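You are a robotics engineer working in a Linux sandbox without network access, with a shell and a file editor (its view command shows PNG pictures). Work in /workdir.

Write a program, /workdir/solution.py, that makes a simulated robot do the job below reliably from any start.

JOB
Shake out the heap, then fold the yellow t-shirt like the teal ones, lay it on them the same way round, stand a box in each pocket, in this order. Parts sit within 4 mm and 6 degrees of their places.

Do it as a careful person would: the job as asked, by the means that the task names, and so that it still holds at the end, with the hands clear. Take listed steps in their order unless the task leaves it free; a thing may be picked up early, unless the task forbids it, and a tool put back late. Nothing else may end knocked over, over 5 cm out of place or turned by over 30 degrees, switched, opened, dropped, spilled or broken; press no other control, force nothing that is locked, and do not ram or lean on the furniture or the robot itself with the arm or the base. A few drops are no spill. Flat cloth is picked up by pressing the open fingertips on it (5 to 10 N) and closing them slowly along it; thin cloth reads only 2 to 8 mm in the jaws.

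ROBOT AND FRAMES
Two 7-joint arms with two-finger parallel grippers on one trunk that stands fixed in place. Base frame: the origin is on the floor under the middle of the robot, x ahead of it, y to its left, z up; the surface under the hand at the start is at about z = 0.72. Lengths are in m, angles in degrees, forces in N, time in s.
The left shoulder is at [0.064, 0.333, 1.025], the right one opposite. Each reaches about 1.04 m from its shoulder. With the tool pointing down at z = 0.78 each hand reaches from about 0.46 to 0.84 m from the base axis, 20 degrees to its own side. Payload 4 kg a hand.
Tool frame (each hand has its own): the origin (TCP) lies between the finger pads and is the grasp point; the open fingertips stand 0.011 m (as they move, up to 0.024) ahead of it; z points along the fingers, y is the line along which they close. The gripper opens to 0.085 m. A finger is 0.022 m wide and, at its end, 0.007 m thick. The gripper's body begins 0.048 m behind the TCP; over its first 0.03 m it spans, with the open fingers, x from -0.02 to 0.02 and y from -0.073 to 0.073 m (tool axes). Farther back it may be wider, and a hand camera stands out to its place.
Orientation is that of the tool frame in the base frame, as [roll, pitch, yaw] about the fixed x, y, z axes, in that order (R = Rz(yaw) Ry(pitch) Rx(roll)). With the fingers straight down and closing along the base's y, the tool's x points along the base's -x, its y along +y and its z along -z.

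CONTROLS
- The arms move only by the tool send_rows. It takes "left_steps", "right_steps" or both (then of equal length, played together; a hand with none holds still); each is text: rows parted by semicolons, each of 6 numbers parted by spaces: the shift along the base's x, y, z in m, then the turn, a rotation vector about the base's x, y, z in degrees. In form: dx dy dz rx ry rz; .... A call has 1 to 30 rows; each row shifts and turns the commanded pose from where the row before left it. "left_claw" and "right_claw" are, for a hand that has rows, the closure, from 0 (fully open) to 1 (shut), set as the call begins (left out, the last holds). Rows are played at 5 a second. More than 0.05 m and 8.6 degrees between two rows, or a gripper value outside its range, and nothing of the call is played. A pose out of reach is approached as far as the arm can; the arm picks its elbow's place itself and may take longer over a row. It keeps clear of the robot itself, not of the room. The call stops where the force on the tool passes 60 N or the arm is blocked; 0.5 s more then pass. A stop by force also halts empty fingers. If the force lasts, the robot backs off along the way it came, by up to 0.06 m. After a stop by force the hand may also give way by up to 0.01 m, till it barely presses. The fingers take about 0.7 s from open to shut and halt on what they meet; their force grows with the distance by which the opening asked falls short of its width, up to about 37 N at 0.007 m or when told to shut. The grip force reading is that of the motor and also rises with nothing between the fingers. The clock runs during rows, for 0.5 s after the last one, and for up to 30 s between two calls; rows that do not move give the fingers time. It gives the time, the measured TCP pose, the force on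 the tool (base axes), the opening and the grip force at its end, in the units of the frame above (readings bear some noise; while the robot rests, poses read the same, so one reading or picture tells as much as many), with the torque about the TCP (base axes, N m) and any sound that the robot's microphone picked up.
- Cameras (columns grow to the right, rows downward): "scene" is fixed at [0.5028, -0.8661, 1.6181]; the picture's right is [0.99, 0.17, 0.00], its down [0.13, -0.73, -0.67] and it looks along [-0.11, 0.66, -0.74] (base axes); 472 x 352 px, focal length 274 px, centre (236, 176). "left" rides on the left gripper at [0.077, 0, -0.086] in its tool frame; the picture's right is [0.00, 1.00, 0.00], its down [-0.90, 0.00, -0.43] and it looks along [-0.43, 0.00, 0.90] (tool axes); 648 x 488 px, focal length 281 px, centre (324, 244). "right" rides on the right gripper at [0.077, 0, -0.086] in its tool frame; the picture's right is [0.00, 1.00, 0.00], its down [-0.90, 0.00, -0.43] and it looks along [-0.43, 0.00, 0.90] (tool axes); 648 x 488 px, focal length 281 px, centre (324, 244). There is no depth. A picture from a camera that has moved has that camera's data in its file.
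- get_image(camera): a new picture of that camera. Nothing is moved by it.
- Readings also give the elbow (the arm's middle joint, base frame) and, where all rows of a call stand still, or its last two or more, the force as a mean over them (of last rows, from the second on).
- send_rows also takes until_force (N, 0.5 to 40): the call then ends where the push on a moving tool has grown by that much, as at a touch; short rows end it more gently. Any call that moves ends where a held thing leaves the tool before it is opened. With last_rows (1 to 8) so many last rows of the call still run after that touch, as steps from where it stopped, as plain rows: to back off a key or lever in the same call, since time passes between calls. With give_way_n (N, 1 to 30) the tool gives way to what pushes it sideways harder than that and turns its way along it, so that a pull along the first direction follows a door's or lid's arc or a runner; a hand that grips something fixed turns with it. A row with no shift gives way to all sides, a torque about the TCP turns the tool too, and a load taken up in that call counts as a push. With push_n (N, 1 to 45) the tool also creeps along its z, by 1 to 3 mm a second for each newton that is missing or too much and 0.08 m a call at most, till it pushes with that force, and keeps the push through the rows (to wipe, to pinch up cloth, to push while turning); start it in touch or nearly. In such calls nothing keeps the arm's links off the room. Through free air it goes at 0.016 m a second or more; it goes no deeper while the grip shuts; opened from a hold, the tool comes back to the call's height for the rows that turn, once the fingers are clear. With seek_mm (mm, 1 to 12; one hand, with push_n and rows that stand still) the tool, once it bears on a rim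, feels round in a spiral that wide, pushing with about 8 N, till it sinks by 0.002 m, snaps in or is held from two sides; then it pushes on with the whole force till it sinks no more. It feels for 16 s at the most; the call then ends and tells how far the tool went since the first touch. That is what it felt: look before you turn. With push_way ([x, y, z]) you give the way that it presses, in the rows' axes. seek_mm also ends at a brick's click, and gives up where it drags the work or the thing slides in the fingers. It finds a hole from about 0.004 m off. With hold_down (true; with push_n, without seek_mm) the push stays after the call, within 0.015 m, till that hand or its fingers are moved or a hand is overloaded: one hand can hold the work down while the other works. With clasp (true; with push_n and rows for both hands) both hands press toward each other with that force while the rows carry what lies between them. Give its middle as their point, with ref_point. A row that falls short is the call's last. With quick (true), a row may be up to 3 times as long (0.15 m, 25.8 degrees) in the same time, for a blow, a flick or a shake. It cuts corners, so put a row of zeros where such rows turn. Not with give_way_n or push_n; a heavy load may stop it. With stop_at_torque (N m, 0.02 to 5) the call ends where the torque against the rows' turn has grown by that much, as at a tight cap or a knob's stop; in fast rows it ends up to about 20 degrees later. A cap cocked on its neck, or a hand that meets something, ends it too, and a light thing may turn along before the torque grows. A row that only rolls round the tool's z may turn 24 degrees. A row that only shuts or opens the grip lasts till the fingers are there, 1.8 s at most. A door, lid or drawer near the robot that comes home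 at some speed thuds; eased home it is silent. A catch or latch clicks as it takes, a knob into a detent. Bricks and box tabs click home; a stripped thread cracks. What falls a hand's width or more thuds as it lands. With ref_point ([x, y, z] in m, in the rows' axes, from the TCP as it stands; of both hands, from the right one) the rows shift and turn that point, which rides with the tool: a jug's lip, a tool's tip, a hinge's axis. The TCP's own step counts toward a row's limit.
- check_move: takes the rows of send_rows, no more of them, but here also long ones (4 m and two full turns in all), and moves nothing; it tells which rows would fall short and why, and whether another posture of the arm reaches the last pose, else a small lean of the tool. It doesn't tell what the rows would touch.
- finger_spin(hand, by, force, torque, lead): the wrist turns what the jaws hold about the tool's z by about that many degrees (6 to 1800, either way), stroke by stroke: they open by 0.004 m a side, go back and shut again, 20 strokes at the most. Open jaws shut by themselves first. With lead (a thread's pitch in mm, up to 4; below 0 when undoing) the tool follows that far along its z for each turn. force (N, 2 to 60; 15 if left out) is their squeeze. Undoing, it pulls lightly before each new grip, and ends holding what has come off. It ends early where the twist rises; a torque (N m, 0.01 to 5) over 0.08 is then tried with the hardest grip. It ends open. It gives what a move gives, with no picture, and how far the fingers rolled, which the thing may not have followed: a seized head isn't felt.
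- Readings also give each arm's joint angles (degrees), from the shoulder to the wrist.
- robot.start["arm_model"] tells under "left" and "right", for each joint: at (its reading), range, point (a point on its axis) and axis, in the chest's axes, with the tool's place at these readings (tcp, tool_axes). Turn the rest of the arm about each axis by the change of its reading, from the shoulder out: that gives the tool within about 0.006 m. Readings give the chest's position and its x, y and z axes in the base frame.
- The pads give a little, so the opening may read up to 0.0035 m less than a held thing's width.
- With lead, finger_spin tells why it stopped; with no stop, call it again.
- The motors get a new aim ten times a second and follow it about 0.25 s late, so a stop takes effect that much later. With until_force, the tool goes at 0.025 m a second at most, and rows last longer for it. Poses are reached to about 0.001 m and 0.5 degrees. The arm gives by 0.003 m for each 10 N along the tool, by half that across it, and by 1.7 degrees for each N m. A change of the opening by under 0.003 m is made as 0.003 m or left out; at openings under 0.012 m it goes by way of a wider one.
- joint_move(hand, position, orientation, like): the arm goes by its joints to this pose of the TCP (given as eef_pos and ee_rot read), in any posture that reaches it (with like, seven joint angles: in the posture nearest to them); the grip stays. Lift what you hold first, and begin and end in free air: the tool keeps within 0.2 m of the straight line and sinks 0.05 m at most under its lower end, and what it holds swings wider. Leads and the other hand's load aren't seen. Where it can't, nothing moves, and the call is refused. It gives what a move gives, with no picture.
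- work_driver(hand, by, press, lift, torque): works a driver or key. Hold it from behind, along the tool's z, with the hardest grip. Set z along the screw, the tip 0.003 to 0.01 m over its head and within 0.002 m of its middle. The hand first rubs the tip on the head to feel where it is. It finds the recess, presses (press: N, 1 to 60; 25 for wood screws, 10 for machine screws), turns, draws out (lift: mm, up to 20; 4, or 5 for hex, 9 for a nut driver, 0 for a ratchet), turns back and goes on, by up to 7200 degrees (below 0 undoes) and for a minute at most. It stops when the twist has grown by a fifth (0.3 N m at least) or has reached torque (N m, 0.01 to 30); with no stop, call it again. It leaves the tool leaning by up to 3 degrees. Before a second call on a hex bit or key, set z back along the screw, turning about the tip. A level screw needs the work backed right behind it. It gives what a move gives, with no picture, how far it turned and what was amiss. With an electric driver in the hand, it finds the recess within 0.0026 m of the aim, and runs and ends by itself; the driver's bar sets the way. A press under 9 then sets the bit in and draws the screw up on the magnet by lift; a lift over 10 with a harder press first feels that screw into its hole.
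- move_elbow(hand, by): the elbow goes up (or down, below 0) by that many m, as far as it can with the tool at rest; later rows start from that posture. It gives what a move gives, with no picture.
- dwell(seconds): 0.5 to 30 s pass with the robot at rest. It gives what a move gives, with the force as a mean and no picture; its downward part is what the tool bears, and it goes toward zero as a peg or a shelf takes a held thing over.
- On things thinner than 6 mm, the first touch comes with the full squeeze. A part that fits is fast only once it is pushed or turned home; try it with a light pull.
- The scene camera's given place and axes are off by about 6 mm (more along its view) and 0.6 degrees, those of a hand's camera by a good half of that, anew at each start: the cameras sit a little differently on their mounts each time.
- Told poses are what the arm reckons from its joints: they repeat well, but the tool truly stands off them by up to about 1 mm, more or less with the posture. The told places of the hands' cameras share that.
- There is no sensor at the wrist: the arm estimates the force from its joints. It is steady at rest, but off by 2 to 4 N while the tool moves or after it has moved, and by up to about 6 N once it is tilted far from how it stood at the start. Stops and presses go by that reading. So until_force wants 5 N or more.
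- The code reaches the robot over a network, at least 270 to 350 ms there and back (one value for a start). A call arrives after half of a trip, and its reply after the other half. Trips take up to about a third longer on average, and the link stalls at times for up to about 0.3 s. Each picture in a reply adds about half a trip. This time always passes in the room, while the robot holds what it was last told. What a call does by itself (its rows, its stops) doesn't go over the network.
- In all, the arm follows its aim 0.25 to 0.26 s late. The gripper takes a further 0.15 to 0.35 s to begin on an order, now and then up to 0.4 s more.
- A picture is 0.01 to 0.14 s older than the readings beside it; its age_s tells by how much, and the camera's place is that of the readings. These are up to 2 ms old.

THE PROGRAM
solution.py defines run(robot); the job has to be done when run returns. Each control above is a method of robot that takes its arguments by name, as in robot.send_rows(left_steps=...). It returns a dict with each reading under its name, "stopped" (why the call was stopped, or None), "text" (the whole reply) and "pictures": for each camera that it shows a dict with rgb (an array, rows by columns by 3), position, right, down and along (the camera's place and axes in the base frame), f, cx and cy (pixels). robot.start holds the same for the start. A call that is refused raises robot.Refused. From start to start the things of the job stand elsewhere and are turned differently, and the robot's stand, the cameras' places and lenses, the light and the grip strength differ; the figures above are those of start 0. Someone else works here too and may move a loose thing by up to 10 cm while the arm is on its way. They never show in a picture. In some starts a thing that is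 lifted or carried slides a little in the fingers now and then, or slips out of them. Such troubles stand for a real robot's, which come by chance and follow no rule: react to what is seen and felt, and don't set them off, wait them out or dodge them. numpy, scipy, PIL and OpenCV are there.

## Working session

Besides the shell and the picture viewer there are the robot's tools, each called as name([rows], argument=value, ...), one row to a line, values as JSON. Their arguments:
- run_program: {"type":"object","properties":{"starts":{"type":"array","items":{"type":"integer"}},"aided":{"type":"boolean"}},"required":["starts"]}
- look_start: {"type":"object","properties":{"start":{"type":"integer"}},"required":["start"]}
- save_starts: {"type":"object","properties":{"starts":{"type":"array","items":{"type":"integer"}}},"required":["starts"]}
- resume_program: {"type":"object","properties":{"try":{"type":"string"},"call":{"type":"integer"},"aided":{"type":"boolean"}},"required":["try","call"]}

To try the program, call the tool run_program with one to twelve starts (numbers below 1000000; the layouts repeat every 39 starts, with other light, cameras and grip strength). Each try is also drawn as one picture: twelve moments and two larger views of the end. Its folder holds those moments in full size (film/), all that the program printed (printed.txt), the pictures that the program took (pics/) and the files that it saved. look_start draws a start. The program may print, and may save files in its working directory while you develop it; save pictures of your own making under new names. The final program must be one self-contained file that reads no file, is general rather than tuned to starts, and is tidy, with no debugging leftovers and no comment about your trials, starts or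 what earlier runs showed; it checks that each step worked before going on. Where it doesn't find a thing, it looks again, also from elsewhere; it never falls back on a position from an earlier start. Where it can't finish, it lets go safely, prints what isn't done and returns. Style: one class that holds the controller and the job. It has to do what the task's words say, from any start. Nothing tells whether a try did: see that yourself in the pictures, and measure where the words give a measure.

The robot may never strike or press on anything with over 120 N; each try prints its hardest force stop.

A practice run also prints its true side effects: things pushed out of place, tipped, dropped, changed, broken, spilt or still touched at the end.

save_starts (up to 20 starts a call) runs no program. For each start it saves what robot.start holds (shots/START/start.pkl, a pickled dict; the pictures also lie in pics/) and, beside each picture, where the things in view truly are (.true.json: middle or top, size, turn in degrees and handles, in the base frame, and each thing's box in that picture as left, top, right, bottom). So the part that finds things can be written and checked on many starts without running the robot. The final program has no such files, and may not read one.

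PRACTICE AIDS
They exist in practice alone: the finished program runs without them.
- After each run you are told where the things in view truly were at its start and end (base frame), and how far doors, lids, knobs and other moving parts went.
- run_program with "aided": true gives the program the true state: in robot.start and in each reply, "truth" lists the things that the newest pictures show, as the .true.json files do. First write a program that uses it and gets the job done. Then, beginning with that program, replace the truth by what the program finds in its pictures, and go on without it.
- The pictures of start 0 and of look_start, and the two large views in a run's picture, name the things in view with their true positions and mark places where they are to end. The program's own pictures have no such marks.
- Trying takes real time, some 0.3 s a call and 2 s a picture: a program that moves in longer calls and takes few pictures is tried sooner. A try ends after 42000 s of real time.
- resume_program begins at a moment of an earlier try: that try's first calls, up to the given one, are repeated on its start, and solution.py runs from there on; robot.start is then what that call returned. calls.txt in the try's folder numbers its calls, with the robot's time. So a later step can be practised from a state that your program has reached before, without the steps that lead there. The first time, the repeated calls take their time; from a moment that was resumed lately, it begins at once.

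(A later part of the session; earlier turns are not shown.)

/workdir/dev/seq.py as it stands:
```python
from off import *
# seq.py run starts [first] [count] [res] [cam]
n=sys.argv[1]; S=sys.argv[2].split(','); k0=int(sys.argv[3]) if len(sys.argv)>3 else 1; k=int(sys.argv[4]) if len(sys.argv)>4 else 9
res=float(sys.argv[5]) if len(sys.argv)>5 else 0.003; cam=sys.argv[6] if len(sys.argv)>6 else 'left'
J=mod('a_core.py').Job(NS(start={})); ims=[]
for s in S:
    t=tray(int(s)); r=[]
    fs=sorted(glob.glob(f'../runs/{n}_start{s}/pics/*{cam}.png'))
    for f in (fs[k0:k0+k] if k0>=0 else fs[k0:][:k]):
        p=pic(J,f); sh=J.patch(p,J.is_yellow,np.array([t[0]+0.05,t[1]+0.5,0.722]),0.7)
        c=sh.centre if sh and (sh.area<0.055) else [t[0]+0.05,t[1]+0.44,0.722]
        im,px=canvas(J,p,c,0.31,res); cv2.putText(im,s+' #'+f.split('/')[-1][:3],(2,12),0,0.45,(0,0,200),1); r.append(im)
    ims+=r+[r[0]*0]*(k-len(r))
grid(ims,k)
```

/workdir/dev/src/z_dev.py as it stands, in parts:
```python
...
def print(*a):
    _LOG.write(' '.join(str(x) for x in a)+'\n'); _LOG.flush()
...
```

run_program(starts=[14,6,7,26,2,11,21,27,3,24,25,31], aided=true)

```text
start 14: the program ran to its end; ended at 635 s after 301 calls; force stops 0; side effects: none; picture: runs/019_start14/film.png
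truly, at the start (base frame, m): yellow t-shirt middle [0.763, 0.504, 0.752], its own corners (two of the hem, then the upper outer ends) [[0.784, 0.427, 0.721], [0.762, 0.496, 0.721], [0.849, 0.573, 0.721], [0.7, 0.434, 0.721]], the middle of its top edge [0.768, 0.591, 0.725], 21% lying open; wafer cube box middle [0.346, -0.555, 0.757], turned 138.0 degrees; wafer cube box middle [0.418, -0.533, 0.757], turned -78.0 degrees; wafer cube box middle [0.554, -0.573, 0.757], turned -93.0 degrees; wafer cube box middle [0.576, -0.494, 0.757], turned 90.0 degrees; wafer cube box middle [0.638, -0.525, 0.757], turned -90.0 degrees; cubes board middle [0.5, -0.525, 0.723], turned -90.0 degrees; folded teal t-shirt middle [0.567, -0.328, 0.755], turned -90.0 degrees; prize tray middle [0.51, -0.33, 0.733], turned -90.0 degrees; folded teal t-shirt middle [0.57, -0.332, 0.734], turned -90.0 degrees
truly, at the end (base frame, m): yellow t-shirt middle [0.675, -0.084, 0.752], its own corners (two of the hem, then the upper outer ends) [[0.696, -0.01, 0.722], [0.601, -0.046, 0.722], [0.677, -0.064, 0.743], [0.674, -0.034, 0.728]], the middle of its top edge [0.645, -0.042, 0.722], 18% lying open; wafer cube box middle [0.404, -0.369, 0.755], turned 90.0 degrees; wafer cube box middle [0.404, -0.29, 0.755], turned -90.0 degrees; wafer cube box middle [0.347, -0.41, 0.755], turned -90.0 degrees; wafer cube box middle [0.348, -0.33, 0.755], turned 90.0 degrees; wafer cube box middle [0.348, -0.249, 0.755], turned -90.0 degrees; prize tray middle [0.511, -0.33, 0.733], turned -90.0 degrees; cubes board middle [0.5, -0.525, 0.723], turned -90.0 degrees; folded teal t-shirt middle [0.568, -0.328, 0.755], turned -90.0 degrees; folded teal t-shirt middle [0.571, -0.332, 0.734], turned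 -90.0 degrees; barcode reader middle [0.39, 0.49, 0.742], turned -30.0 degrees; orange wafer pack middle [0.402, 0.688, 0.752], turned 3.0 degrees; chocolate wafer pack middle [0.4, 0.69, 0.731], turned -2.0 degrees; strawberry wafer pack middle [0.57, 0.635, 0.731], turned -86.0 degrees
truly, parts that move: near empty carton flap turns from 0 (shut) to 190 (open) degrees: 212 at the start, 212 to 212 on the way, 212 at the end; barcode reader clear key slides from 0 (shut) to 2 (open) mm: -0 at the start, -0 to -0 on the way, -0 at the end; barcode reader power key slides from 0 (shut) to 2 (open) mm: -0 at the start, -0 to -0 on the way, -0 at the end; cardboard liner flap turns from 0 (shut) to 93 (open) degrees: 93 at the start, 93 to 93 on the way, 93 at the end

start 6: the program ran to its end; ended at 610 s after 283 calls; force stops 0; side effects: none; picture: runs/019_start6/film.png
truly, at the start (base frame, m): yellow t-shirt middle [0.674, 0.443, 0.752], its own corners (two of the hem, then the upper outer ends) [[0.704, 0.369, 0.721], [0.673, 0.435, 0.721], [0.752, 0.521, 0.721], [0.619, 0.366, 0.721]], the middle of its top edge [0.67, 0.53, 0.725], 21% lying open; wafer cube box middle [0.258, -0.601, 0.757], turned 153.0 degrees; wafer cube box middle [0.339, -0.578, 0.757], turned 79.0 degrees; wafer cube box middle [0.408, -0.596, 0.757], turned -90.0 degrees; wafer cube box middle [0.478, -0.634, 0.757], turned -107.0 degrees; wafer cube box middle [0.54, -0.601, 0.757], turned -92.0 degrees; strawberry wafer multipack middle [0.751, -0.606, 0.977], turned 87.0 degrees; pandan wafer multipack middle [0.751, -0.609, 0.889], turned 87.0 degrees; cubes board middle [0.402, -0.596, 0.723], turned -92.0 degrees; folded teal t-shirt middle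 [0.467, -0.378, 0.755], turned -90.0 degrees; strawberry wafer multipack middle [0.817, -0.608, 0.977], turned 87.0 degrees; folded teal t-shirt middle [0.47, -0.382, 0.734], turned -90.0 degrees; near empty carton flap middle [0.729, -0.285, 1.004], turned to 212.0 degrees (shut 0.0, open 190.0); pandan wafer multipack middle [0.738, -0.82, 0.889], turned 87.0 degrees; prize tray middle [0.41, -0.38, 0.733], turned -90.0 degrees; strawberry wafer multipack middle [0.883, -0.614, 0.977], turned 87.0 degrees
truly, at the end (base frame, m): yellow t-shirt middle [0.471, -0.381, 0.782], its own corners (two of the hem, then the upper outer ends) [[0.544, -0.376, 0.769], [0.541, -0.426, 0.77], [0.515, -0.341, 0.796], [0.506, -0.418, 0.78]], the middle of its top edge [0.585, -0.361, 0.757], 25% lying open; wafer cube box middle [0.304, -0.42, 0.755], turned 90.0 degrees; wafer cube box middle [0.304, -0.341, 0.755], turned 90.0 degrees; wafer cube box middle [0.247, -0.46, 0.755], turned -90.0 degrees; wafer cube box middle [0.248, -0.381, 0.755], turned -90.0 degrees; wafer cube box middle [0.248, -0.3, 0.755], turned 90.0 degrees; prize tray middle [0.41, -0.38, 0.733], turned -90.0 degrees; folded teal t-shirt middle [0.467, -0.378, 0.755], turned -90.0 degrees; folded teal t-shirt middle [0.471, -0.382, 0.734], turned -90.0 degrees; cubes board middle [0.402, -0.596, 0.723], turned -92.0 degrees; strawberry wafer pack middle [0.47, 0.585, 0.731], turned -86.0 degrees; barcode reader middle [0.29, 0.44, 0.742], turned -30.0 degrees; sponge middle [0.6, 0.64, 0.736], turned -20.0 degrees
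truly, parts that move: near empty carton flap turns from 0 (shut) to 190 (open) degrees: 212 at the start, 212 to 212 on the way, 212 at the end; barcode reader clear key slides from 0 (shut) to 2 (open) mm: -0 at the start, -0 to -0 on the way, -0 at the end; barcode reader power key slides from 0 (shut) to 2 (open) mm: -0 at the start, -0 to -0 on the way, -0 at the end

start 7: the program ran to its end; ended at 711 s after 327 calls; force stops 0; side effects: none; picture: runs/019_start7/film.png
truly, at the start (base frame, m): yellow t-shirt middle [0.708, 0.423, 0.752], its own corners (two of the hem, then the upper outer ends) [[0.705, 0.343, 0.721], [0.704, 0.416, 0.721], [0.811, 0.463, 0.721], [0.626, 0.375, 0.721]], the middle of its top edge [0.739, 0.504, 0.725], 20% lying open; wafer cube box middle [0.27, -0.57, 0.756], turned -13.0 degrees; wafer cube box middle [0.358, -0.609, 0.757], turned 75.0 degrees; wafer cube box middle [0.536, -0.608, 0.757], turned 72.0 degrees; wafer cube box middle [0.44, -0.68, 0.737], turned -170.0 degrees; wafer cube box middle [0.635, -0.583, 0.755], turned 21.0 degrees; cubes board middle [0.45, -0.575, 0.723], turned -90.0 degrees; folded teal t-shirt middle [0.517, -0.378, 0.755], turned -90.0 degrees; folded teal t-shirt middle [0.52, -0.382, 0.734], turned -90.0 degrees; prize tray middle [0.46, -0.38, 0.733], turned -90.0 degrees; strawberry wafer multipack middle [0.801, -0.606, 0.977], turned 87.0 degrees; pandan wafer multipack middle [0.801, -0.609, 0.889], turned 87.0 degrees; left full carton flap middle [0.534, -0.905, 1.122], turned to 243.0 degrees (shut 0.0, open 190.0); near empty carton flap middle [0.779, -0.285, 1.004], turned to 212.0 degrees (shut 0.0, open 190.0); strawberry wafer multipack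 middle [0.867, -0.608, 0.977], turned 87.0 degrees; strawberry wafer multipack middle [0.867, -0.615, 0.889], turned 87.0 degrees
truly, at the end (base frame, m): yellow t-shirt middle [0.539, -0.382, 0.785], its own corners (two of the hem, then the upper outer ends) [[0.552, -0.353, 0.767], [0.618, -0.5, 0.741], [0.574, -0.374, 0.795], [0.562, -0.376, 0.783]], the middle of its top edge [0.615, -0.362, 0.781], 27% lying open; wafer cube box middle [0.296, -0.459, 0.755], turned -90.0 degrees; wafer cube box middle [0.354, -0.42, 0.755], turned 90.0 degrees; wafer cube box middle [0.354, -0.34, 0.755], turned 90.0 degrees; wafer cube box middle [0.298, -0.3, 0.755], turned 90.0 degrees; wafer cube box middle [0.297, -0.38, 0.755], turned -90.0 degrees; prize tray middle [0.46, -0.38, 0.733], turned -90.0 degrees; cubes board middle [0.45, -0.575, 0.723], turned -90.0 degrees; folded teal t-shirt middle [0.517, -0.378, 0.755], turned -90.0 degrees; folded teal t-shirt middle [0.52, -0.382, 0.734], turned -90.0 degrees; barcode reader middle [0.34, 0.44, 0.742], turned -30.0 degrees; orange wafer pack middle [0.352, 0.638, 0.752], turned 3.0 degrees; strawberry wafer pack middle [0.52, 0.585, 0.731], turned -86.0 degrees; chocolate wafer pack middle [0.35, 0.64, 0.731], turned -2.0 degrees; sponge middle [0.65, 0.64, 0.736], turned -20.0 degrees
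truly, parts that move: left full carton flap turns from 0 (shut) to 190 (open) degrees: 243 at the start, 243 to 243 on the way, 243 at the end; near empty carton flap turns from 0 (shut) to 190 (open) degrees: 212 at the start, 212 to 212 on the way, 212 at the end; barcode reader clear key slides from 0 (shut) to 2 (open) mm: -0 at the start, -0 to -0 on the way, -0 at the end; barcode reader power key slides from 0 (shut) to 2 (open) mm: -0 at the start, -0 to -0 on the way, -0 at the end; cardboard liner flap turns from 0 (shut) to 93 (open) degrees: 93 at the start, 93 to 93 on the way, 93 at the end

start 26: the program ran to its end; ended at 618 s after 286 calls; force stops 0; side effects: none; picture: runs/019_start26/film.png
truly, at the start (base frame, m): yellow t-shirt middle [0.778, 0.414, 0.752], its own corners (two of the hem, then the upper outer ends) [[0.761, 0.337, 0.721], [0.773, 0.409, 0.721], [0.886, 0.435, 0.721], [0.689, 0.382, 0.721]], the middle of its top edge [0.823, 0.489, 0.725], 21% lying open; wafer cube box middle [0.316, -0.547, 0.755], turned 131.0 degrees; wafer cube box middle [0.441, -0.633, 0.756], turned -67.0 degrees; wafer cube box middle [0.506, -0.575, 0.757], turned -88.0 degrees; wafer cube box middle [0.573, -0.638, 0.755], turned 84.0 degrees; wafer cube box middle [0.66, -0.623, 0.757], turned -45.0 degrees; prize tray middle [0.51, -0.38, 0.733], turned -90.0 degrees; cubes board middle [0.5, -0.575, 0.723], turned -90.0 degrees; folded teal t-shirt middle [0.567, -0.378, 0.755], turned -90.0 degrees; folded teal t-shirt middle [0.57, -0.382, 0.734], turned -90.0 degrees; near empty carton flap middle [0.829, -0.285, 1.004], turned to 212.0 degrees (shut 0.0, open 190.0)
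truly, at the end (base frame, m): yellow t-shirt middle [0.543, 0.108, 0.735], its own corners (two of the hem, then the upper outer ends) [[0.485, -0.103, 0.722], [0.473, 0.021, 0.747], [0.503, 0.357, 0.726], [0.562, -0.011, 0.721]], the middle of its top edge [0.492, 0.117, 0.74], 35% lying open; wafer cube box middle [0.404, -0.421, 0.755], turned 89.0 degrees; wafer cube box middle [0.404, -0.341, 0.755], turned -90.0 degrees; wafer cube box middle [0.348, -0.46, 0.755], turned -91.0 degrees; wafer cube box middle [0.347, -0.38, 0.755], turned 91.0 degrees; wafer cube box middle [0.347, -0.3, 0.755], turned -90.0 degrees; prize tray middle [0.51, -0.38, 0.733], turned -90.0 degrees; folded teal t-shirt middle [0.567, -0.379, 0.755], turned -90.0 degrees; cubes board middle [0.5, -0.575, 0.723], turned -90.0 degrees; folded teal t-shirt middle [0.57, -0.382, 0.734], turned -90.0 degrees; barcode reader power key middle [0.38, 0.462, 0.763], slid to -0.0 (shut 0.0, open 0.002); barcode reader clear key middle [0.366, 0.438, 0.763], slid to -0.0 (shut 0.0, open 0.002); barcode reader middle [0.39, 0.44, 0.742], turned -30.0 degrees; orange wafer pack middle [0.402, 0.638, 0.752], turned 3.0 degrees; chocolate wafer pack middle [0.4, 0.64, 0.731], turned -2.0 degrees; strawberry wafer pack middle [0.57, 0.585, 0.731], turned -86.0 degrees
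truly, parts that move: near empty carton flap turns from 0 (shut) to 190 (open) degrees: 212 at the start, 212 to 212 on the way, 212 at the end; barcode reader clear key slides from 0 (shut) to 2 (open) mm: -0 at the start, -0 to -0 on the way, -0 at the end; barcode reader power key slides from 0 (shut) to 2 (open) mm: -0 at the start, -0 to -0 on the way, -0 at the end; left full carton flap turns from 0 (shut) to 190 (open) degrees: 243 at the start, 243 to 243 on the way, 243 at the end; cardboard liner flap turns from 0 (shut) to 93 (open) degrees: 93 at the start, 93 to 93 on the way, 93 at the end

start 2: the program ran to its end; ended at 715 s after 334 calls; force stops 0; side effects: none; picture: runs/019_start2/film.png
truly, at the start (base frame, m): yellow t-shirt middle [0.695, 0.763, 0.752], its own corners (two of the hem, then the upper outer ends) [[0.69, 0.684, 0.721], [0.691, 0.757, 0.721], [0.799, 0.801, 0.721], [0.612, 0.717, 0.721]], the middle of its top edge [0.728, 0.844, 0.725], 20% lying open; wafer cube box middle [0.316, -0.285, 0.757], turned 94.0 degrees; wafer cube box middle [0.409, -0.278, 0.757], turned -93.0 degrees; wafer cube box middle [0.475, -0.282, 0.757], turned -91.0 degrees; wafer cube box middle [0.541, -0.286, 0.757], turned -95.0 degrees; wafer cube box middle [0.607, -0.289, 0.757], turned -93.0 degrees; folded teal t-shirt middle [0.517, -0.078, 0.755], turned -90.0 degrees; folded teal t-shirt middle [0.52, -0.082, 0.734], turned -90.0 degrees; cubes board middle [0.469, -0.282, 0.723], turned -93.0 degrees; prize tray middle [0.46, -0.08, 0.733], turned -90.0 degrees; strawberry wafer multipack middle [0.801, -0.306, 0.977], turned 87.0 degrees; near empty carton flap middle [0.779, 0.016, 1.004], turned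 to 212.0 degrees (shut 0.0, open 190.0); pandan wafer multipack middle [0.801, -0.308, 0.889], turned 87.0 degrees; strawberry wafer multipack middle [0.867, -0.308, 0.977], turned 87.0 degrees; left full carton flap middle [0.534, -0.605, 1.122], turned to 243.0 degrees (shut 0.0, open 190.0); cardboard liner flap middle [0.942, -0.199, 0.94], turned to 93.0 degrees (shut 0.0, open 93.0)
truly, at the end (base frame, m): yellow t-shirt middle [0.512, 0.342, 0.728], its own corners (two of the hem, then the upper outer ends) [[0.575, 0.515, 0.746], [0.381, 0.539, 0.724], [0.352, 0.189, 0.725], [0.455, 0.249, 0.73]], the middle of its top edge [0.581, 0.157, 0.734], 57% lying open; wafer cube box middle [0.354, -0.12, 0.755], turned 90.0 degrees; wafer cube box middle [0.355, -0.041, 0.755], turned -90.0 degrees; wafer cube box middle [0.298, -0.159, 0.755], turned -90.0 degrees; wafer cube box middle [0.298, -0.08, 0.755], turned -90.0 degrees; wafer cube box middle [0.297, 0.0, 0.755], turned -90.0 degrees; prize tray middle [0.461, -0.08, 0.733], turned -90.0 degrees; folded teal t-shirt middle [0.518, -0.078, 0.755], turned -90.0 degrees; folded teal t-shirt middle [0.521, -0.081, 0.734], turned -90.0 degrees; cubes board middle [0.469, -0.282, 0.723], turned -93.0 degrees; barcode reader power key middle [0.33, 0.762, 0.763], slid to -0.0 (shut 0.0, open 0.002); barcode reader clear key middle [0.316, 0.738, 0.763], slid to -0.0 (shut 0.0, open 0.002); barcode reader middle [0.34, 0.74, 0.742], turned -30.0 degrees; orange wafer pack middle [0.352, 0.938, 0.752], turned 3.0 degrees; strawberry wafer pack middle [0.52, 0.885, 0.731], turned -86.0 degrees; chocolate wafer pack middle [0.35, 0.94, 0.731], turned -2.0 degrees
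truly, parts that move: near empty carton flap turns from 0 (shut) to 190 (open) degrees: 212 at the start, 212 to 212 on the way, 212 at the end; left full carton flap turns from 0 (shut) to 190 (open) degrees: 243 at the start, 243 to 243 on the way, 243 at the end; cardboard liner flap turns from 0 (shut) to 93 (open) degrees: 93 at the start, 93 to 93 on the way, 93 at the end; barcode reader clear key slides from 0 (shut) to 2 (open) mm: -0 at the start, -0 to -0 on the way, -0 at the end; barcode reader power key slides from 0 (shut) to 2 (open) mm: -0 at the start, -0 to -0 on the way, -0 at the end

start 11: the program ran to its end; ended at 740 s after 361 calls; force stops 0; side effects: none; picture: runs/019_start11/film.png
truly, at the start (base frame, m): yellow t-shirt middle [0.854, 0.601, 0.752], its own corners (two of the hem, then the upper outer ends) [[0.856, 0.522, 0.721], [0.85, 0.594, 0.721], [0.954, 0.648, 0.721], [0.775, 0.548, 0.721]], the middle of its top edge [0.879, 0.685, 0.725], 21% lying open; wafer cube box middle [0.45, -0.428, 0.757], turned -94.0 degrees; wafer cube box middle [0.527, -0.402, 0.757], turned -114.0 degrees; wafer cube box middle [0.529, -0.476, 0.757], turned 155.0 degrees; wafer cube box middle [0.648, -0.435, 0.757], turned -94.0 degrees; wafer cube box middle [0.741, -0.414, 0.757], turned -111.0 degrees; prize tray middle [0.61, -0.23, 0.733], turned -90.0 degrees; folded teal t-shirt middle [0.667, -0.229, 0.755], turned -90.0 degrees; cubes board middle [0.576, -0.433, 0.723], turned -92.0 degrees; folded teal t-shirt middle [0.67, -0.232, 0.734], turned -90.0 degrees; near empty carton flap middle [0.929, -0.135, 1.004], turned to 212.0 degrees (shut 0.0, open 190.0)
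truly, at the end (base frame, m): yellow t-shirt middle [0.666, 0.173, 0.734], its own corners (two of the hem, then the upper outer ends) [[0.667, 0.403, 0.746], [0.566, 0.256, 0.722], [0.659, 0.051, 0.727], [0.741, 0.136, 0.729]], the middle of its top edge [0.723, 0.014, 0.74], 32% lying open; wafer cube box middle [0.505, -0.27, 0.755], turned -90.0 degrees; wafer cube box middle [0.504, -0.191, 0.755], turned -90.0 degrees; wafer cube box middle [0.448, -0.309, 0.755], turned 90.0 degrees; wafer cube box middle [0.447, -0.23, 0.755], turned -90.0 degrees; wafer cube box middle [0.449, -0.151, 0.755], turned -90.0 degrees; prize tray middle [0.611, -0.23, 0.733], turned -90.0 degrees; cubes board middle [0.576, -0.433, 0.723], turned -92.0 degrees; folded teal t-shirt middle [0.668, -0.228, 0.755], turned -90.0 degrees; folded teal t-shirt middle [0.671, -0.232, 0.734], turned -90.0 degrees; barcode reader power key middle [0.48, 0.612, 0.763], slid to -0.0 (shut 0.0, open 0.002); barcode reader clear key middle [0.466, 0.588, 0.763], slid to -0.0 (shut 0.0, open 0.002); barcode reader middle [0.49, 0.59, 0.742], turned -30.0 degrees; orange wafer pack middle [0.502, 0.788, 0.752], turned 3.0 degrees; chocolate wafer pack middle [0.5, 0.79, 0.731], turned -2.0 degrees; strawberry wafer pack middle [0.67, 0.735, 0.731], turned -86.0 degrees
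truly, parts that move: near empty carton flap turns from 0 (shut) to 190 (open) degrees: 212 at the start, 212 to 212 on the way, 212 at the end; barcode reader clear key slides from 0 (shut) to 2 (open) mm: -0 at the start, -0 to -0 on the way, -0 at the end; barcode reader power key slides from 0 (shut) to 2 (open) mm: -0 at the start, -0 to -0 on the way, -0 at the end

start 21: the program ran to its end; ended at 703 s after 340 calls; force stops 0; side effects: none; picture: runs/019_start21/film.png
truly, at the start (base frame, m): yellow t-shirt middle [0.704, 0.183, 0.752], its own corners (two of the hem, then the upper outer ends) [[0.716, 0.104, 0.721], [0.701, 0.176, 0.721], [0.797, 0.242, 0.721], [0.632, 0.121, 0.721]], the middle of its top edge [0.718, 0.269, 0.725], 21% lying open; wafer cube box middle [0.324, -0.775, 0.757], turned -92.0 degrees; wafer cube box middle [0.307, -0.88, 0.737], turned -3.0 degrees; wafer cube box middle [0.456, -0.804, 0.757], turned -74.0 degrees; wafer cube box middle [0.522, -0.775, 0.757], turned -92.0 degrees; wafer cube box middle [0.381, -0.782, 0.757], turned -114.0 degrees; cubes board middle [0.45, -0.775, 0.723], turned -90.0 degrees; prize tray middle [0.46, -0.58, 0.733], turned -90.0 degrees; folded teal t-shirt middle [0.517, -0.578, 0.755], turned -90.0 degrees; folded teal t-shirt middle [0.52, -0.582, 0.734], turned -90.0 degrees
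truly, at the end (base frame, m): yellow t-shirt middle [0.524, -0.595, 0.77], its own corners (two of the hem, then the upper outer ends) [[0.558, -0.541, 0.767], [0.603, -0.616, 0.726], [0.537, -0.573, 0.801], [0.557, -0.638, 0.755]], the middle of its top edge [0.593, -0.59, 0.767], 21% lying open; wafer cube box middle [0.359, -0.585, 0.755], turned -87.0 degrees; wafer cube box middle [0.297, -0.468, 0.755], turned -87.0 degrees; wafer cube box middle [0.304, -0.628, 0.755], turned 93.0 degrees; wafer cube box middle [0.3, -0.547, 0.755], turned -88.0 degrees; wafer cube box middle [0.356, -0.505, 0.755], turned -87.0 degrees; prize tray middle [0.463, -0.539, 0.733], turned -87.0 degrees; cubes board middle [0.451, -0.774, 0.723], turned -90.0 degrees; folded teal t-shirt middle [0.527, -0.505, 0.755], turned -87.0 degrees; folded teal t-shirt middle [0.533, -0.507, 0.734], turned -88.0 degrees; barcode reader middle [0.34, 0.24, 0.742], turned -30.0 degrees; orange wafer pack middle [0.352, 0.438, 0.752], turned 3.0 degrees; strawberry wafer pack middle [0.52, 0.385, 0.731], turned -86.0 degrees; chocolate wafer pack middle [0.35, 0.44, 0.731], turned -2.0 degrees; sponge middle [0.65, 0.44, 0.736], turned -20.0 degrees
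truly, parts that move: near empty carton flap turns from 0 (shut) to 190 (open) degrees: 212 at the start, 212 to 212 on the way, 212 at the end; barcode reader clear key slides from 0 (shut) to 2 (open) mm: -0 at the start, -0 to -0 on the way, -0 at the end; barcode reader power key slides from 0 (shut) to 2 (open) mm: -0 at the start, -0 to -0 on the way, -0 at the end; cardboard liner flap turns from 0 (shut) to 93 (open) degrees: 93 at the start, 93 to 93 on the way, 93 at the end; left full carton flap turns from 0 (shut) to 190 (open) degrees: 243 at the start, 243 to 243 on the way, 243 at the end

start 27: the program ran to its end; ended at 627 s after 291 calls; force stops 0; side effects: none; picture: runs/019_start27/film.png
truly, at the start (base frame, m): yellow t-shirt middle [0.74, 0.522, 0.752], its own corners (two of the hem, then the upper outer ends) [[0.748, 0.443, 0.721], [0.737, 0.516, 0.721], [0.836, 0.577, 0.721], [0.665, 0.464, 0.721]], the middle of its top edge [0.758, 0.608, 0.725], 21% lying open; wafer cube box middle [0.373, -0.514, 0.757], turned 22.0 degrees; wafer cube box middle [0.447, -0.506, 0.757], turned 69.0 degrees; wafer cube box middle [0.514, -0.494, 0.757], turned -20.0 degrees; wafer cube box middle [0.571, -0.503, 0.757], turned -99.0 degrees; wafer cube box middle [0.563, -0.57, 0.754], turned 179.0 degrees; cubes board middle [0.499, -0.494, 0.723], turned -97.0 degrees; folded teal t-shirt middle [0.567, -0.278, 0.755], turned -90.0 degrees; prize tray middle [0.51, -0.28, 0.733], turned -90.0 degrees; folded teal t-shirt middle [0.57, -0.282, 0.734], turned -90.0 degrees; strawberry wafer multipack middle [0.851, -0.506, 0.977], turned 87.0 degrees; pandan wafer multipack middle [0.851, -0.508, 0.889], turned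 87.0 degrees; near empty carton flap middle [0.829, -0.184, 1.004], turned to 212.0 degrees (shut 0.0, open 190.0)
truly, at the end (base frame, m): yellow t-shirt middle [0.489, 0.172, 0.728], its own corners (two of the hem, then the upper outer ends) [[0.292, 0.021, 0.733], [0.31, 0.337, 0.724], [0.542, 0.404, 0.735], [0.566, -0.073, 0.738]], the middle of its top edge [0.513, 0.164, 0.728], 65% lying open; wafer cube box middle [0.405, -0.321, 0.755], turned 90.0 degrees; wafer cube box middle [0.406, -0.241, 0.755], turned 90.0 degrees; wafer cube box middle [0.348, -0.36, 0.755], turned 89.0 degrees; wafer cube box middle [0.348, -0.201, 0.755], turned -91.0 degrees; wafer cube box middle [0.349, -0.28, 0.755], turned -90.0 degrees; prize tray middle [0.511, -0.28, 0.733], turned -90.0 degrees; folded teal t-shirt middle [0.568, -0.278, 0.755], turned -90.0 degrees; folded teal t-shirt middle [0.571, -0.282, 0.734], turned -90.0 degrees; cubes board middle [0.499, -0.494, 0.723], turned -97.0 degrees; barcode reader power key middle [0.38, 0.562, 0.763], slid to -0.0 (shut 0.0, open 0.002); barcode reader clear key middle [0.366, 0.538, 0.763], slid to -0.0 (shut 0.0, open 0.002); barcode reader middle [0.39, 0.54, 0.742], turned -30.0 degrees; orange wafer pack middle [0.402, 0.738, 0.752], turned 3.0 degrees; chocolate wafer pack middle [0.4, 0.74, 0.731], turned -2.0 degrees; strawberry wafer pack middle [0.57, 0.685, 0.731], turned -86.0 degrees
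truly, parts that move: near empty carton flap turns from 0 (shut) to 190 (open) degrees: 212 at the start, 212 to 212 on the way, 212 at the end; barcode reader clear key slides from 0 (shut) to 2 (open) mm: -0 at the start, -0 to -0 on the way, -0 at the end; barcode reader power key slides from 0 (shut) to 2 (open) mm: -0 at the start, -0 to -0 on the way, -0 at the end

start 3: the program ran to its end; ended at 490 s after 259 calls; force stops 0; side effects: none; picture: runs/019_start3/film.png
truly, at the start (base frame, m): yellow t-shirt middle [0.764, 0.536, 0.752], its own corners (two of the hem, then the upper outer ends) [[0.767, 0.457, 0.721], [0.76, 0.529, 0.721], [0.863, 0.584, 0.721], [0.686, 0.482, 0.721]], the middle of its top edge [0.788, 0.62, 0.725], 21% lying open; wafer cube box middle [0.338, -0.485, 0.757], turned 3.0 degrees; wafer cube box middle [0.446, -0.479, 0.757], turned -89.0 degrees; wafer cube box middle [0.509, -0.524, 0.757], turned 10.0 degrees; wafer cube box middle [0.619, -0.462, 0.757], turned 24.0 degrees; wafer cube box middle [0.653, -0.537, 0.755], turned -118.0 degrees; cubes board middle [0.506, -0.478, 0.723], turned -89.0 degrees; prize tray middle [0.51, -0.28, 0.733], turned -90.0 degrees; folded teal t-shirt middle [0.567, -0.278, 0.755], turned -90.0 degrees; folded teal t-shirt middle [0.57, -0.282, 0.734], turned -90.0 degrees; near empty carton flap middle [0.829, -0.184, 1.004], turned to 212.0 degrees (shut 0.0, open 190.0)
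truly, at the end (base frame, m): yellow t-shirt middle [0.577, 0.165, 0.725], its own corners (two of the hem, then the upper outer ends) [[0.355, 0.033, 0.722], [0.367, 0.213, 0.747], [0.676, 0.16, 0.734], [0.68, -0.05, 0.721]], the middle of its top edge [0.773, 0.192, 0.722], 75% lying open; wafer cube box middle [0.406, -0.319, 0.755], turned 90.0 degrees; wafer cube box middle [0.406, -0.241, 0.755], turned -90.0 degrees; wafer cube box middle [0.348, -0.361, 0.755], turned 90.0 degrees; wafer cube box middle [0.349, -0.201, 0.755], turned 90.0 degrees; wafer cube box middle [0.348, -0.282, 0.755], turned -89.0 degrees; prize tray middle [0.512, -0.28, 0.733], turned -90.0 degrees; folded teal t-shirt middle [0.569, -0.278, 0.755], turned -89.0 degrees; cubes board middle [0.506, -0.478, 0.723], turned -89.0 degrees; folded teal t-shirt middle [0.572, -0.281, 0.734], turned -90.0 degrees; barcode reader power key middle [0.38, 0.562, 0.763], slid to -0.0 (shut 0.0, open 0.002); barcode reader clear key middle [0.366, 0.538, 0.763], slid to -0.0 (shut 0.0, open 0.002); barcode reader middle [0.39, 0.54, 0.742], turned -30.0 degrees; orange wafer pack middle [0.402, 0.738, 0.752], turned 3.0 degrees; chocolate wafer pack middle [0.4, 0.74, 0.731], turned -2.0 degrees; strawberry wafer pack middle [0.57, 0.685, 0.731], turned -86.0 degrees
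truly, parts that move: near empty carton flap turns from 0 (shut) to 190 (open) degrees: 212 at the start, 212 to 212 on the way, 212 at the end; barcode reader clear key slides from 0 (shut) to 2 (open) mm: -0 at the start, -0 to -0 on the way, -0 at the end; barcode reader power key slides from 0 (shut) to 2 (open) mm: -0 at the start, -0 to -0 on the way, -0 at the end

start 24: the program ran to its end; ended at 834 s after 405 calls; force stops 0; side effects: none; picture: runs/019_start24/film.png
truly, at the start (base frame, m): yellow t-shirt middle [0.799, 0.408, 0.752], its own corners (two of the hem, then the upper outer ends) [[0.806, 0.328, 0.721], [0.796, 0.401, 0.721], [0.896, 0.46, 0.721], [0.723, 0.35, 0.721]], the middle of its top edge [0.819, 0.493, 0.725], 21% lying open; wafer cube box middle [0.413, -0.679, 0.737], turned 178.0 degrees; wafer cube box middle [0.544, -0.675, 0.737], turned 177.0 degrees; wafer cube box middle [0.556, -0.563, 0.757], turned -133.0 degrees; wafer cube box middle [0.622, -0.575, 0.757], turned -92.0 degrees; wafer cube box middle [0.694, -0.611, 0.757], turned -60.0 degrees; prize tray middle [0.56, -0.38, 0.733], turned -90.0 degrees; folded teal t-shirt middle [0.617, -0.378, 0.755], turned -90.0 degrees; cubes board middle [0.55, -0.575, 0.723], turned -90.0 degrees; folded teal t-shirt middle [0.62, -0.382, 0.734], turned -90.0 degrees
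truly, at the end (base frame, m): yellow t-shirt middle [0.569, 0.084, 0.73], its own corners (two of the hem, then the upper outer ends) [[0.574, 0.255, 0.746], [0.632, 0.07, 0.731], [0.585, -0.158, 0.741], [0.379, 0.184, 0.721]], the middle of its top edge [0.486, -0.053, 0.722], 52% lying open; wafer cube box middle [0.397, -0.299, 0.755], turned 91.0 degrees; wafer cube box middle [0.397, -0.38, 0.755], turned -90.0 degrees; wafer cube box middle [0.454, -0.42, 0.755], turned -89.0 degrees; wafer cube box middle [0.454, -0.339, 0.755], turned -90.0 degrees; wafer cube box middle [0.397, -0.459, 0.755], turned -91.0 degrees; prize tray middle [0.56, -0.38, 0.733], turned -90.0 degrees; cubes board middle [0.55, -0.575, 0.723], turned -90.0 degrees; folded teal t-shirt middle [0.617, -0.378, 0.755], turned -90.0 degrees; folded teal t-shirt middle [0.62, -0.382, 0.734], turned -90.0 degrees; barcode reader power key middle [0.43, 0.462, 0.763], slid to -0.0 (shut 0.0, open 0.002); barcode reader clear key middle [0.416, 0.438, 0.763], slid to -0.0 (shut 0.0, open 0.002); barcode reader middle [0.44, 0.44, 0.742], turned -30.0 degrees; orange wafer pack middle [0.452, 0.638, 0.752], turned 3.0 degrees; chocolate wafer pack middle [0.45, 0.64, 0.731], turned -2.0 degrees; strawberry wafer pack middle [0.62, 0.585, 0.731], turned -86.0 degrees
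truly, parts that move: barcode reader clear key slides from 0 (shut) to 2 (open) mm: -0 at the start, -0 to -0 on the way, -0 at the end; near empty carton flap turns from 0 (shut) to 190 (open) degrees: 212 at the start, 212 to 212 on the way, 212 at the end; barcode reader power key slides from 0 (shut) to 2 (open) mm: -0 at the start, -0 to -0 on the way, -0 at the end; left full carton flap turns from 0 (shut) to 190 (open) degrees: 243 at the start, 243 to 243 on the way, 243 at the end

start 25: the program ran to its end; ended at 602 s after 291 calls; force stops 0; side effects: none; picture: runs/019_start25/film.png
truly, at the start (base frame, m): yellow t-shirt middle [0.751, 0.5, 0.752], its own corners (two of the hem, then the upper outer ends) [[0.741, 0.422, 0.721], [0.746, 0.494, 0.721], [0.856, 0.531, 0.721], [0.665, 0.46, 0.721]], the middle of its top edge [0.788, 0.579, 0.725], 21% lying open; wafer cube box middle [0.353, -0.501, 0.757], turned -39.0 degrees; wafer cube box middle [0.42, -0.57, 0.757], turned 135.0 degrees; wafer cube box middle [0.654, -0.52, 0.757], turned 174.0 degrees; wafer cube box middle [0.559, -0.535, 0.757], turned -96.0 degrees; wafer cube box middle [0.63, -0.585, 0.757], turned 77.0 degrees; cubes board middle [0.487, -0.531, 0.723], turned -94.0 degrees; prize tray middle [0.51, -0.33, 0.733], turned -90.0 degrees; folded teal t-shirt middle [0.567, -0.328, 0.755], turned -90.0 degrees; folded teal t-shirt middle [0.57, -0.332, 0.734], turned -90.0 degrees; strawberry wafer multipack middle [0.851, -0.556, 0.977], turned 87.0 degrees
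truly, at the end (base frame, m): yellow t-shirt middle [0.537, 0.066, 0.73], its own corners (two of the hem, then the upper outer ends) [[0.471, -0.156, 0.722], [0.363, 0.143, 0.727], [0.547, 0.338, 0.729], [0.588, -0.13, 0.723]], the middle of its top edge [0.497, 0.114, 0.726], 46% lying open; wafer cube box middle [0.406, -0.37, 0.755], turned -91.0 degrees; wafer cube box middle [0.406, -0.291, 0.755], turned 90.0 degrees; wafer cube box middle [0.349, -0.25, 0.755], turned -90.0 degrees; wafer cube box middle [0.349, -0.411, 0.755], turned -90.0 degrees; wafer cube box middle [0.349, -0.331, 0.755], turned 90.0 degrees; prize tray middle [0.512, -0.33, 0.733], turned -90.0 degrees; cubes board middle [0.487, -0.531, 0.723], turned -94.0 degrees; folded teal t-shirt middle [0.569, -0.328, 0.755], turned -90.0 degrees; folded teal t-shirt middle [0.572, -0.332, 0.734], turned -90.0 degrees; barcode reader power key middle [0.38, 0.512, 0.763], slid to -0.0 (shut 0.0, open 0.002); barcode reader clear key middle [0.366, 0.488, 0.763], slid to -0.0 (shut 0.0, open 0.002); barcode reader middle [0.39, 0.49, 0.742], turned -30.0 degrees; orange wafer pack middle [0.402, 0.688, 0.752], turned 3.0 degrees; chocolate wafer pack middle [0.4, 0.69, 0.731], turned -2.0 degrees; strawberry wafer pack middle [0.57, 0.635, 0.731], turned -86.0 degrees
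truly, parts that move: near empty carton flap turns from 0 (shut) to 190 (open) degrees: 212 at the start, 212 to 212 on the way, 212 at the end; barcode reader clear key slides from 0 (shut) to 2 (open) mm: -0 at the start, -0 to -0 on the way, -0 at the end; barcode reader power key slides from 0 (shut) to 2 (open) mm: -0 at the start, -0 to -0 on the way, -0 at the end

start 31: the program ran to its end; ended at 656 s after 306 calls; force stops 0; side effects: cubes on the floor; picture: runs/019_start31/film.png
truly, at the start (base frame, m): yellow t-shirt middle [0.692, 0.436, 0.752], its own corners (two of the hem, then the upper outer ends) [[0.703, 0.357, 0.721], [0.689, 0.429, 0.721], [0.785, 0.494, 0.721], [0.62, 0.374, 0.721]], the middle of its top edge [0.707, 0.522, 0.725], 20% lying open; wafer cube box middle [0.561, -0.554, 0.757], turned -103.0 degrees; wafer cube box middle [0.345, -0.546, 0.757], turned 21.0 degrees; wafer cube box middle [0.237, -0.558, 0.757], turned -6.0 degrees; wafer cube box middle [0.416, -0.621, 0.757], turned 19.0 degrees; wafer cube box middle [0.573, -0.622, 0.757], turned 166.0 degrees; strawberry wafer multipack middle [0.751, -0.606, 0.977], turned 87.0 degrees; cubes board middle [0.405, -0.578, 0.723], turned -91.0 degrees; pandan wafer multipack middle [0.751, -0.609, 0.889], turned 87.0 degrees; folded teal t-shirt middle [0.467, -0.378, 0.755], turned -90.0 degrees; strawberry wafer multipack middle [0.817, -0.608, 0.977], turned 87.0 degrees; folded teal t-shirt middle [0.47, -0.382, 0.734], turned -90.0 degrees; pandan wafer multipack middle [0.738, -0.82, 0.889], turned 87.0 degrees; prize tray middle [0.41, -0.38, 0.733], turned -90.0 degrees; near empty carton flap middle [0.729, -0.285, 1.004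], turned to 212.0 degrees (shut 0.0, open 190.0); strawberry wafer multipack middle [0.883, -0.614, 0.977], turned 87.0 degrees
truly, at the end (base frame, m): yellow t-shirt middle [0.469, -0.381, 0.783], its own corners (two of the hem, then the upper outer ends) [[0.553, -0.355, 0.775], [0.566, -0.45, 0.766], [0.499, -0.347, 0.797], [0.524, -0.439, 0.78]], the middle of its top edge [0.559, -0.345, 0.771], 27% lying open; wafer cube box middle [0.246, -0.46, 0.755], turned 91.0 degrees; wafer cube box middle [0.304, -0.421, 0.755], turned 90.0 degrees; wafer cube box middle [0.103, -0.424, 0.024], turned 135.0 degrees; wafer cube box middle [0.304, -0.34, 0.755], turned 90.0 degrees; wafer cube box middle [0.247, -0.38, 0.755], turned 90.0 degrees; strawberry wafer pack middle [0.47, 0.585, 0.731], turned -86.0 degrees; barcode reader middle [0.29, 0.44, 0.742], turned -30.0 degrees; orange wafer pack middle [0.302, 0.638, 0.752], turned 3.0 degrees; chocolate wafer pack middle [0.3, 0.64, 0.731], turned -2.0 degrees; sponge middle [0.6, 0.64, 0.736], turned -20.0 degrees
truly, parts that move: near empty carton flap turns from 0 (shut) to 190 (open) degrees: 212 at the start, 212 to 212 on the way, 212 at the end; barcode reader clear key slides from 0 (shut) to 2 (open) mm: -0 at the start, -0 to -0 on the way, -0 at the end; barcode reader power key slides from 0 (shut) to 2 (open) mm: -0 at the start, -0 to -0 on the way, -0 at the end; cardboard liner flap turns from 0 (shut) to 93 (open) degrees: 93 at the start, 93 to 93 on the way, 93 at the end
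```

```bash
cd /workdir/dev; cat > cl.py <<'E'
import sys,glob,re
for d in sorted(glob.glob(f'../runs/{sys.argv[1]}_start*'),key=lambda d:int(d.split('start')[1])):
    o=[]
    for l in open(d+'/log.txt'):
        l=l.strip()
        if 'calib' in l: break
        m=re.match(r'#(\d+) t=\S+ state last=(\S+) area=(\S+) up=(\S+) (neck)?.*?(cover=\S+)?$',l)
        if m: o.append(f"{m[1]}:{m[2][:4]}({m[3][2:]}{'U' if m[4]=='True' else ''}{'N' if m[5] else ''}{'H'+m[6][8:10] if m[6] else ''})")
        elif 'packet' in l: o.append('PACKET')
        elif 'on pile' in l: o.append(l[l.index('on pile')+3:])
        elif '!!' in l: o.append('!'+l.split()[0]+re.sub(r'\[[-\d, ]*\]?','',l.split('!!')[1])[:50].strip())
        elif not l.startswith(('#','{','reset')): o.append('<'+l[:44]+'>')
    print(d.split('start')[1],' '.join(o))
E
python3 cl.py 019; python3 seq.py 019 14,26,2,11,27,24,25 3 8 0.0032
```

```text
2 !#25'right hand out of reach, approached as far as th 31:lay(090UH66) !#40'right hand out of reach, approached as far as th !#49'right hand out of reach, approached as far as th 55:lay(088N) !#87'right hand out of reach, approached as far as th !#96'right hand out of reach, approached as far as th <FAILED the shirt would not lie flat>
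3 18:drag(060UN) 31:lay(100NH72) 39:draw(140NH99) <FAILED the side did not fold straight>
6 19:drag(060UN) 32:lay(103NH75) 40:draw(139NH98) PACKET pile [15. -1. 15.] turn 3 0.225 0.168 0.89 pile [ 9. -1. 15.] turn -1 0.223 0.170 0.91
7 18:drag(057UN) 31:lay(114NH82) 39:draw(142NH00) PACKET pile [26. -9. 15.] turn -12 0.229 0.215 0.80 pile [26. -8. 15.] turn -11 0.229 0.215 0.80
11 55:lay(073N) 66:drag(056UN) <FAILED the shirt would not lie flat>
14 31:lay(098H68) 54:lay(094NH68) 62:draw(138NH99) PACKET !#95'right hand out of reach, approached as far as th !#96'right hand out of reach, approached as far as th !#97'right hand out of reach, approached as far as th pile [104. 236.  15.] turn 31 0.176 0.141 0.77 pile [104. 236.  15.] turn 31 0.176 0.142 0.77
21 18:drag(058UN) 31:lay(099NH73) 39:draw(138NH99) PACKET pile [19. -4. 15.] turn -10 0.216 0.198 0.82 pile [18. -5. 15.] turn -8 0.221 0.198 0.82
24 <FAILED the shirt would not lie flat>
25 55:lay(082N) 79:lay(108UN) <FAILED the shirt would not lie flat>
26 18:drag(058UN) 31:lay(092NH67) 39:draw(140H99) <FAILED the shirt would not lie flat>
27 31:lay(085UN) 41:drag(059UN) <FAILED the shirt would not lie flat>
31 19:drag(060UN) 32:lay(102NH73) 40:draw(140NH99) PACKET pile [ 15. -13.  15.] turn 7 0.220 0.193 0.86 pile [ 10. -11.  15.] turn 12 0.216 0.202 0.84
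```

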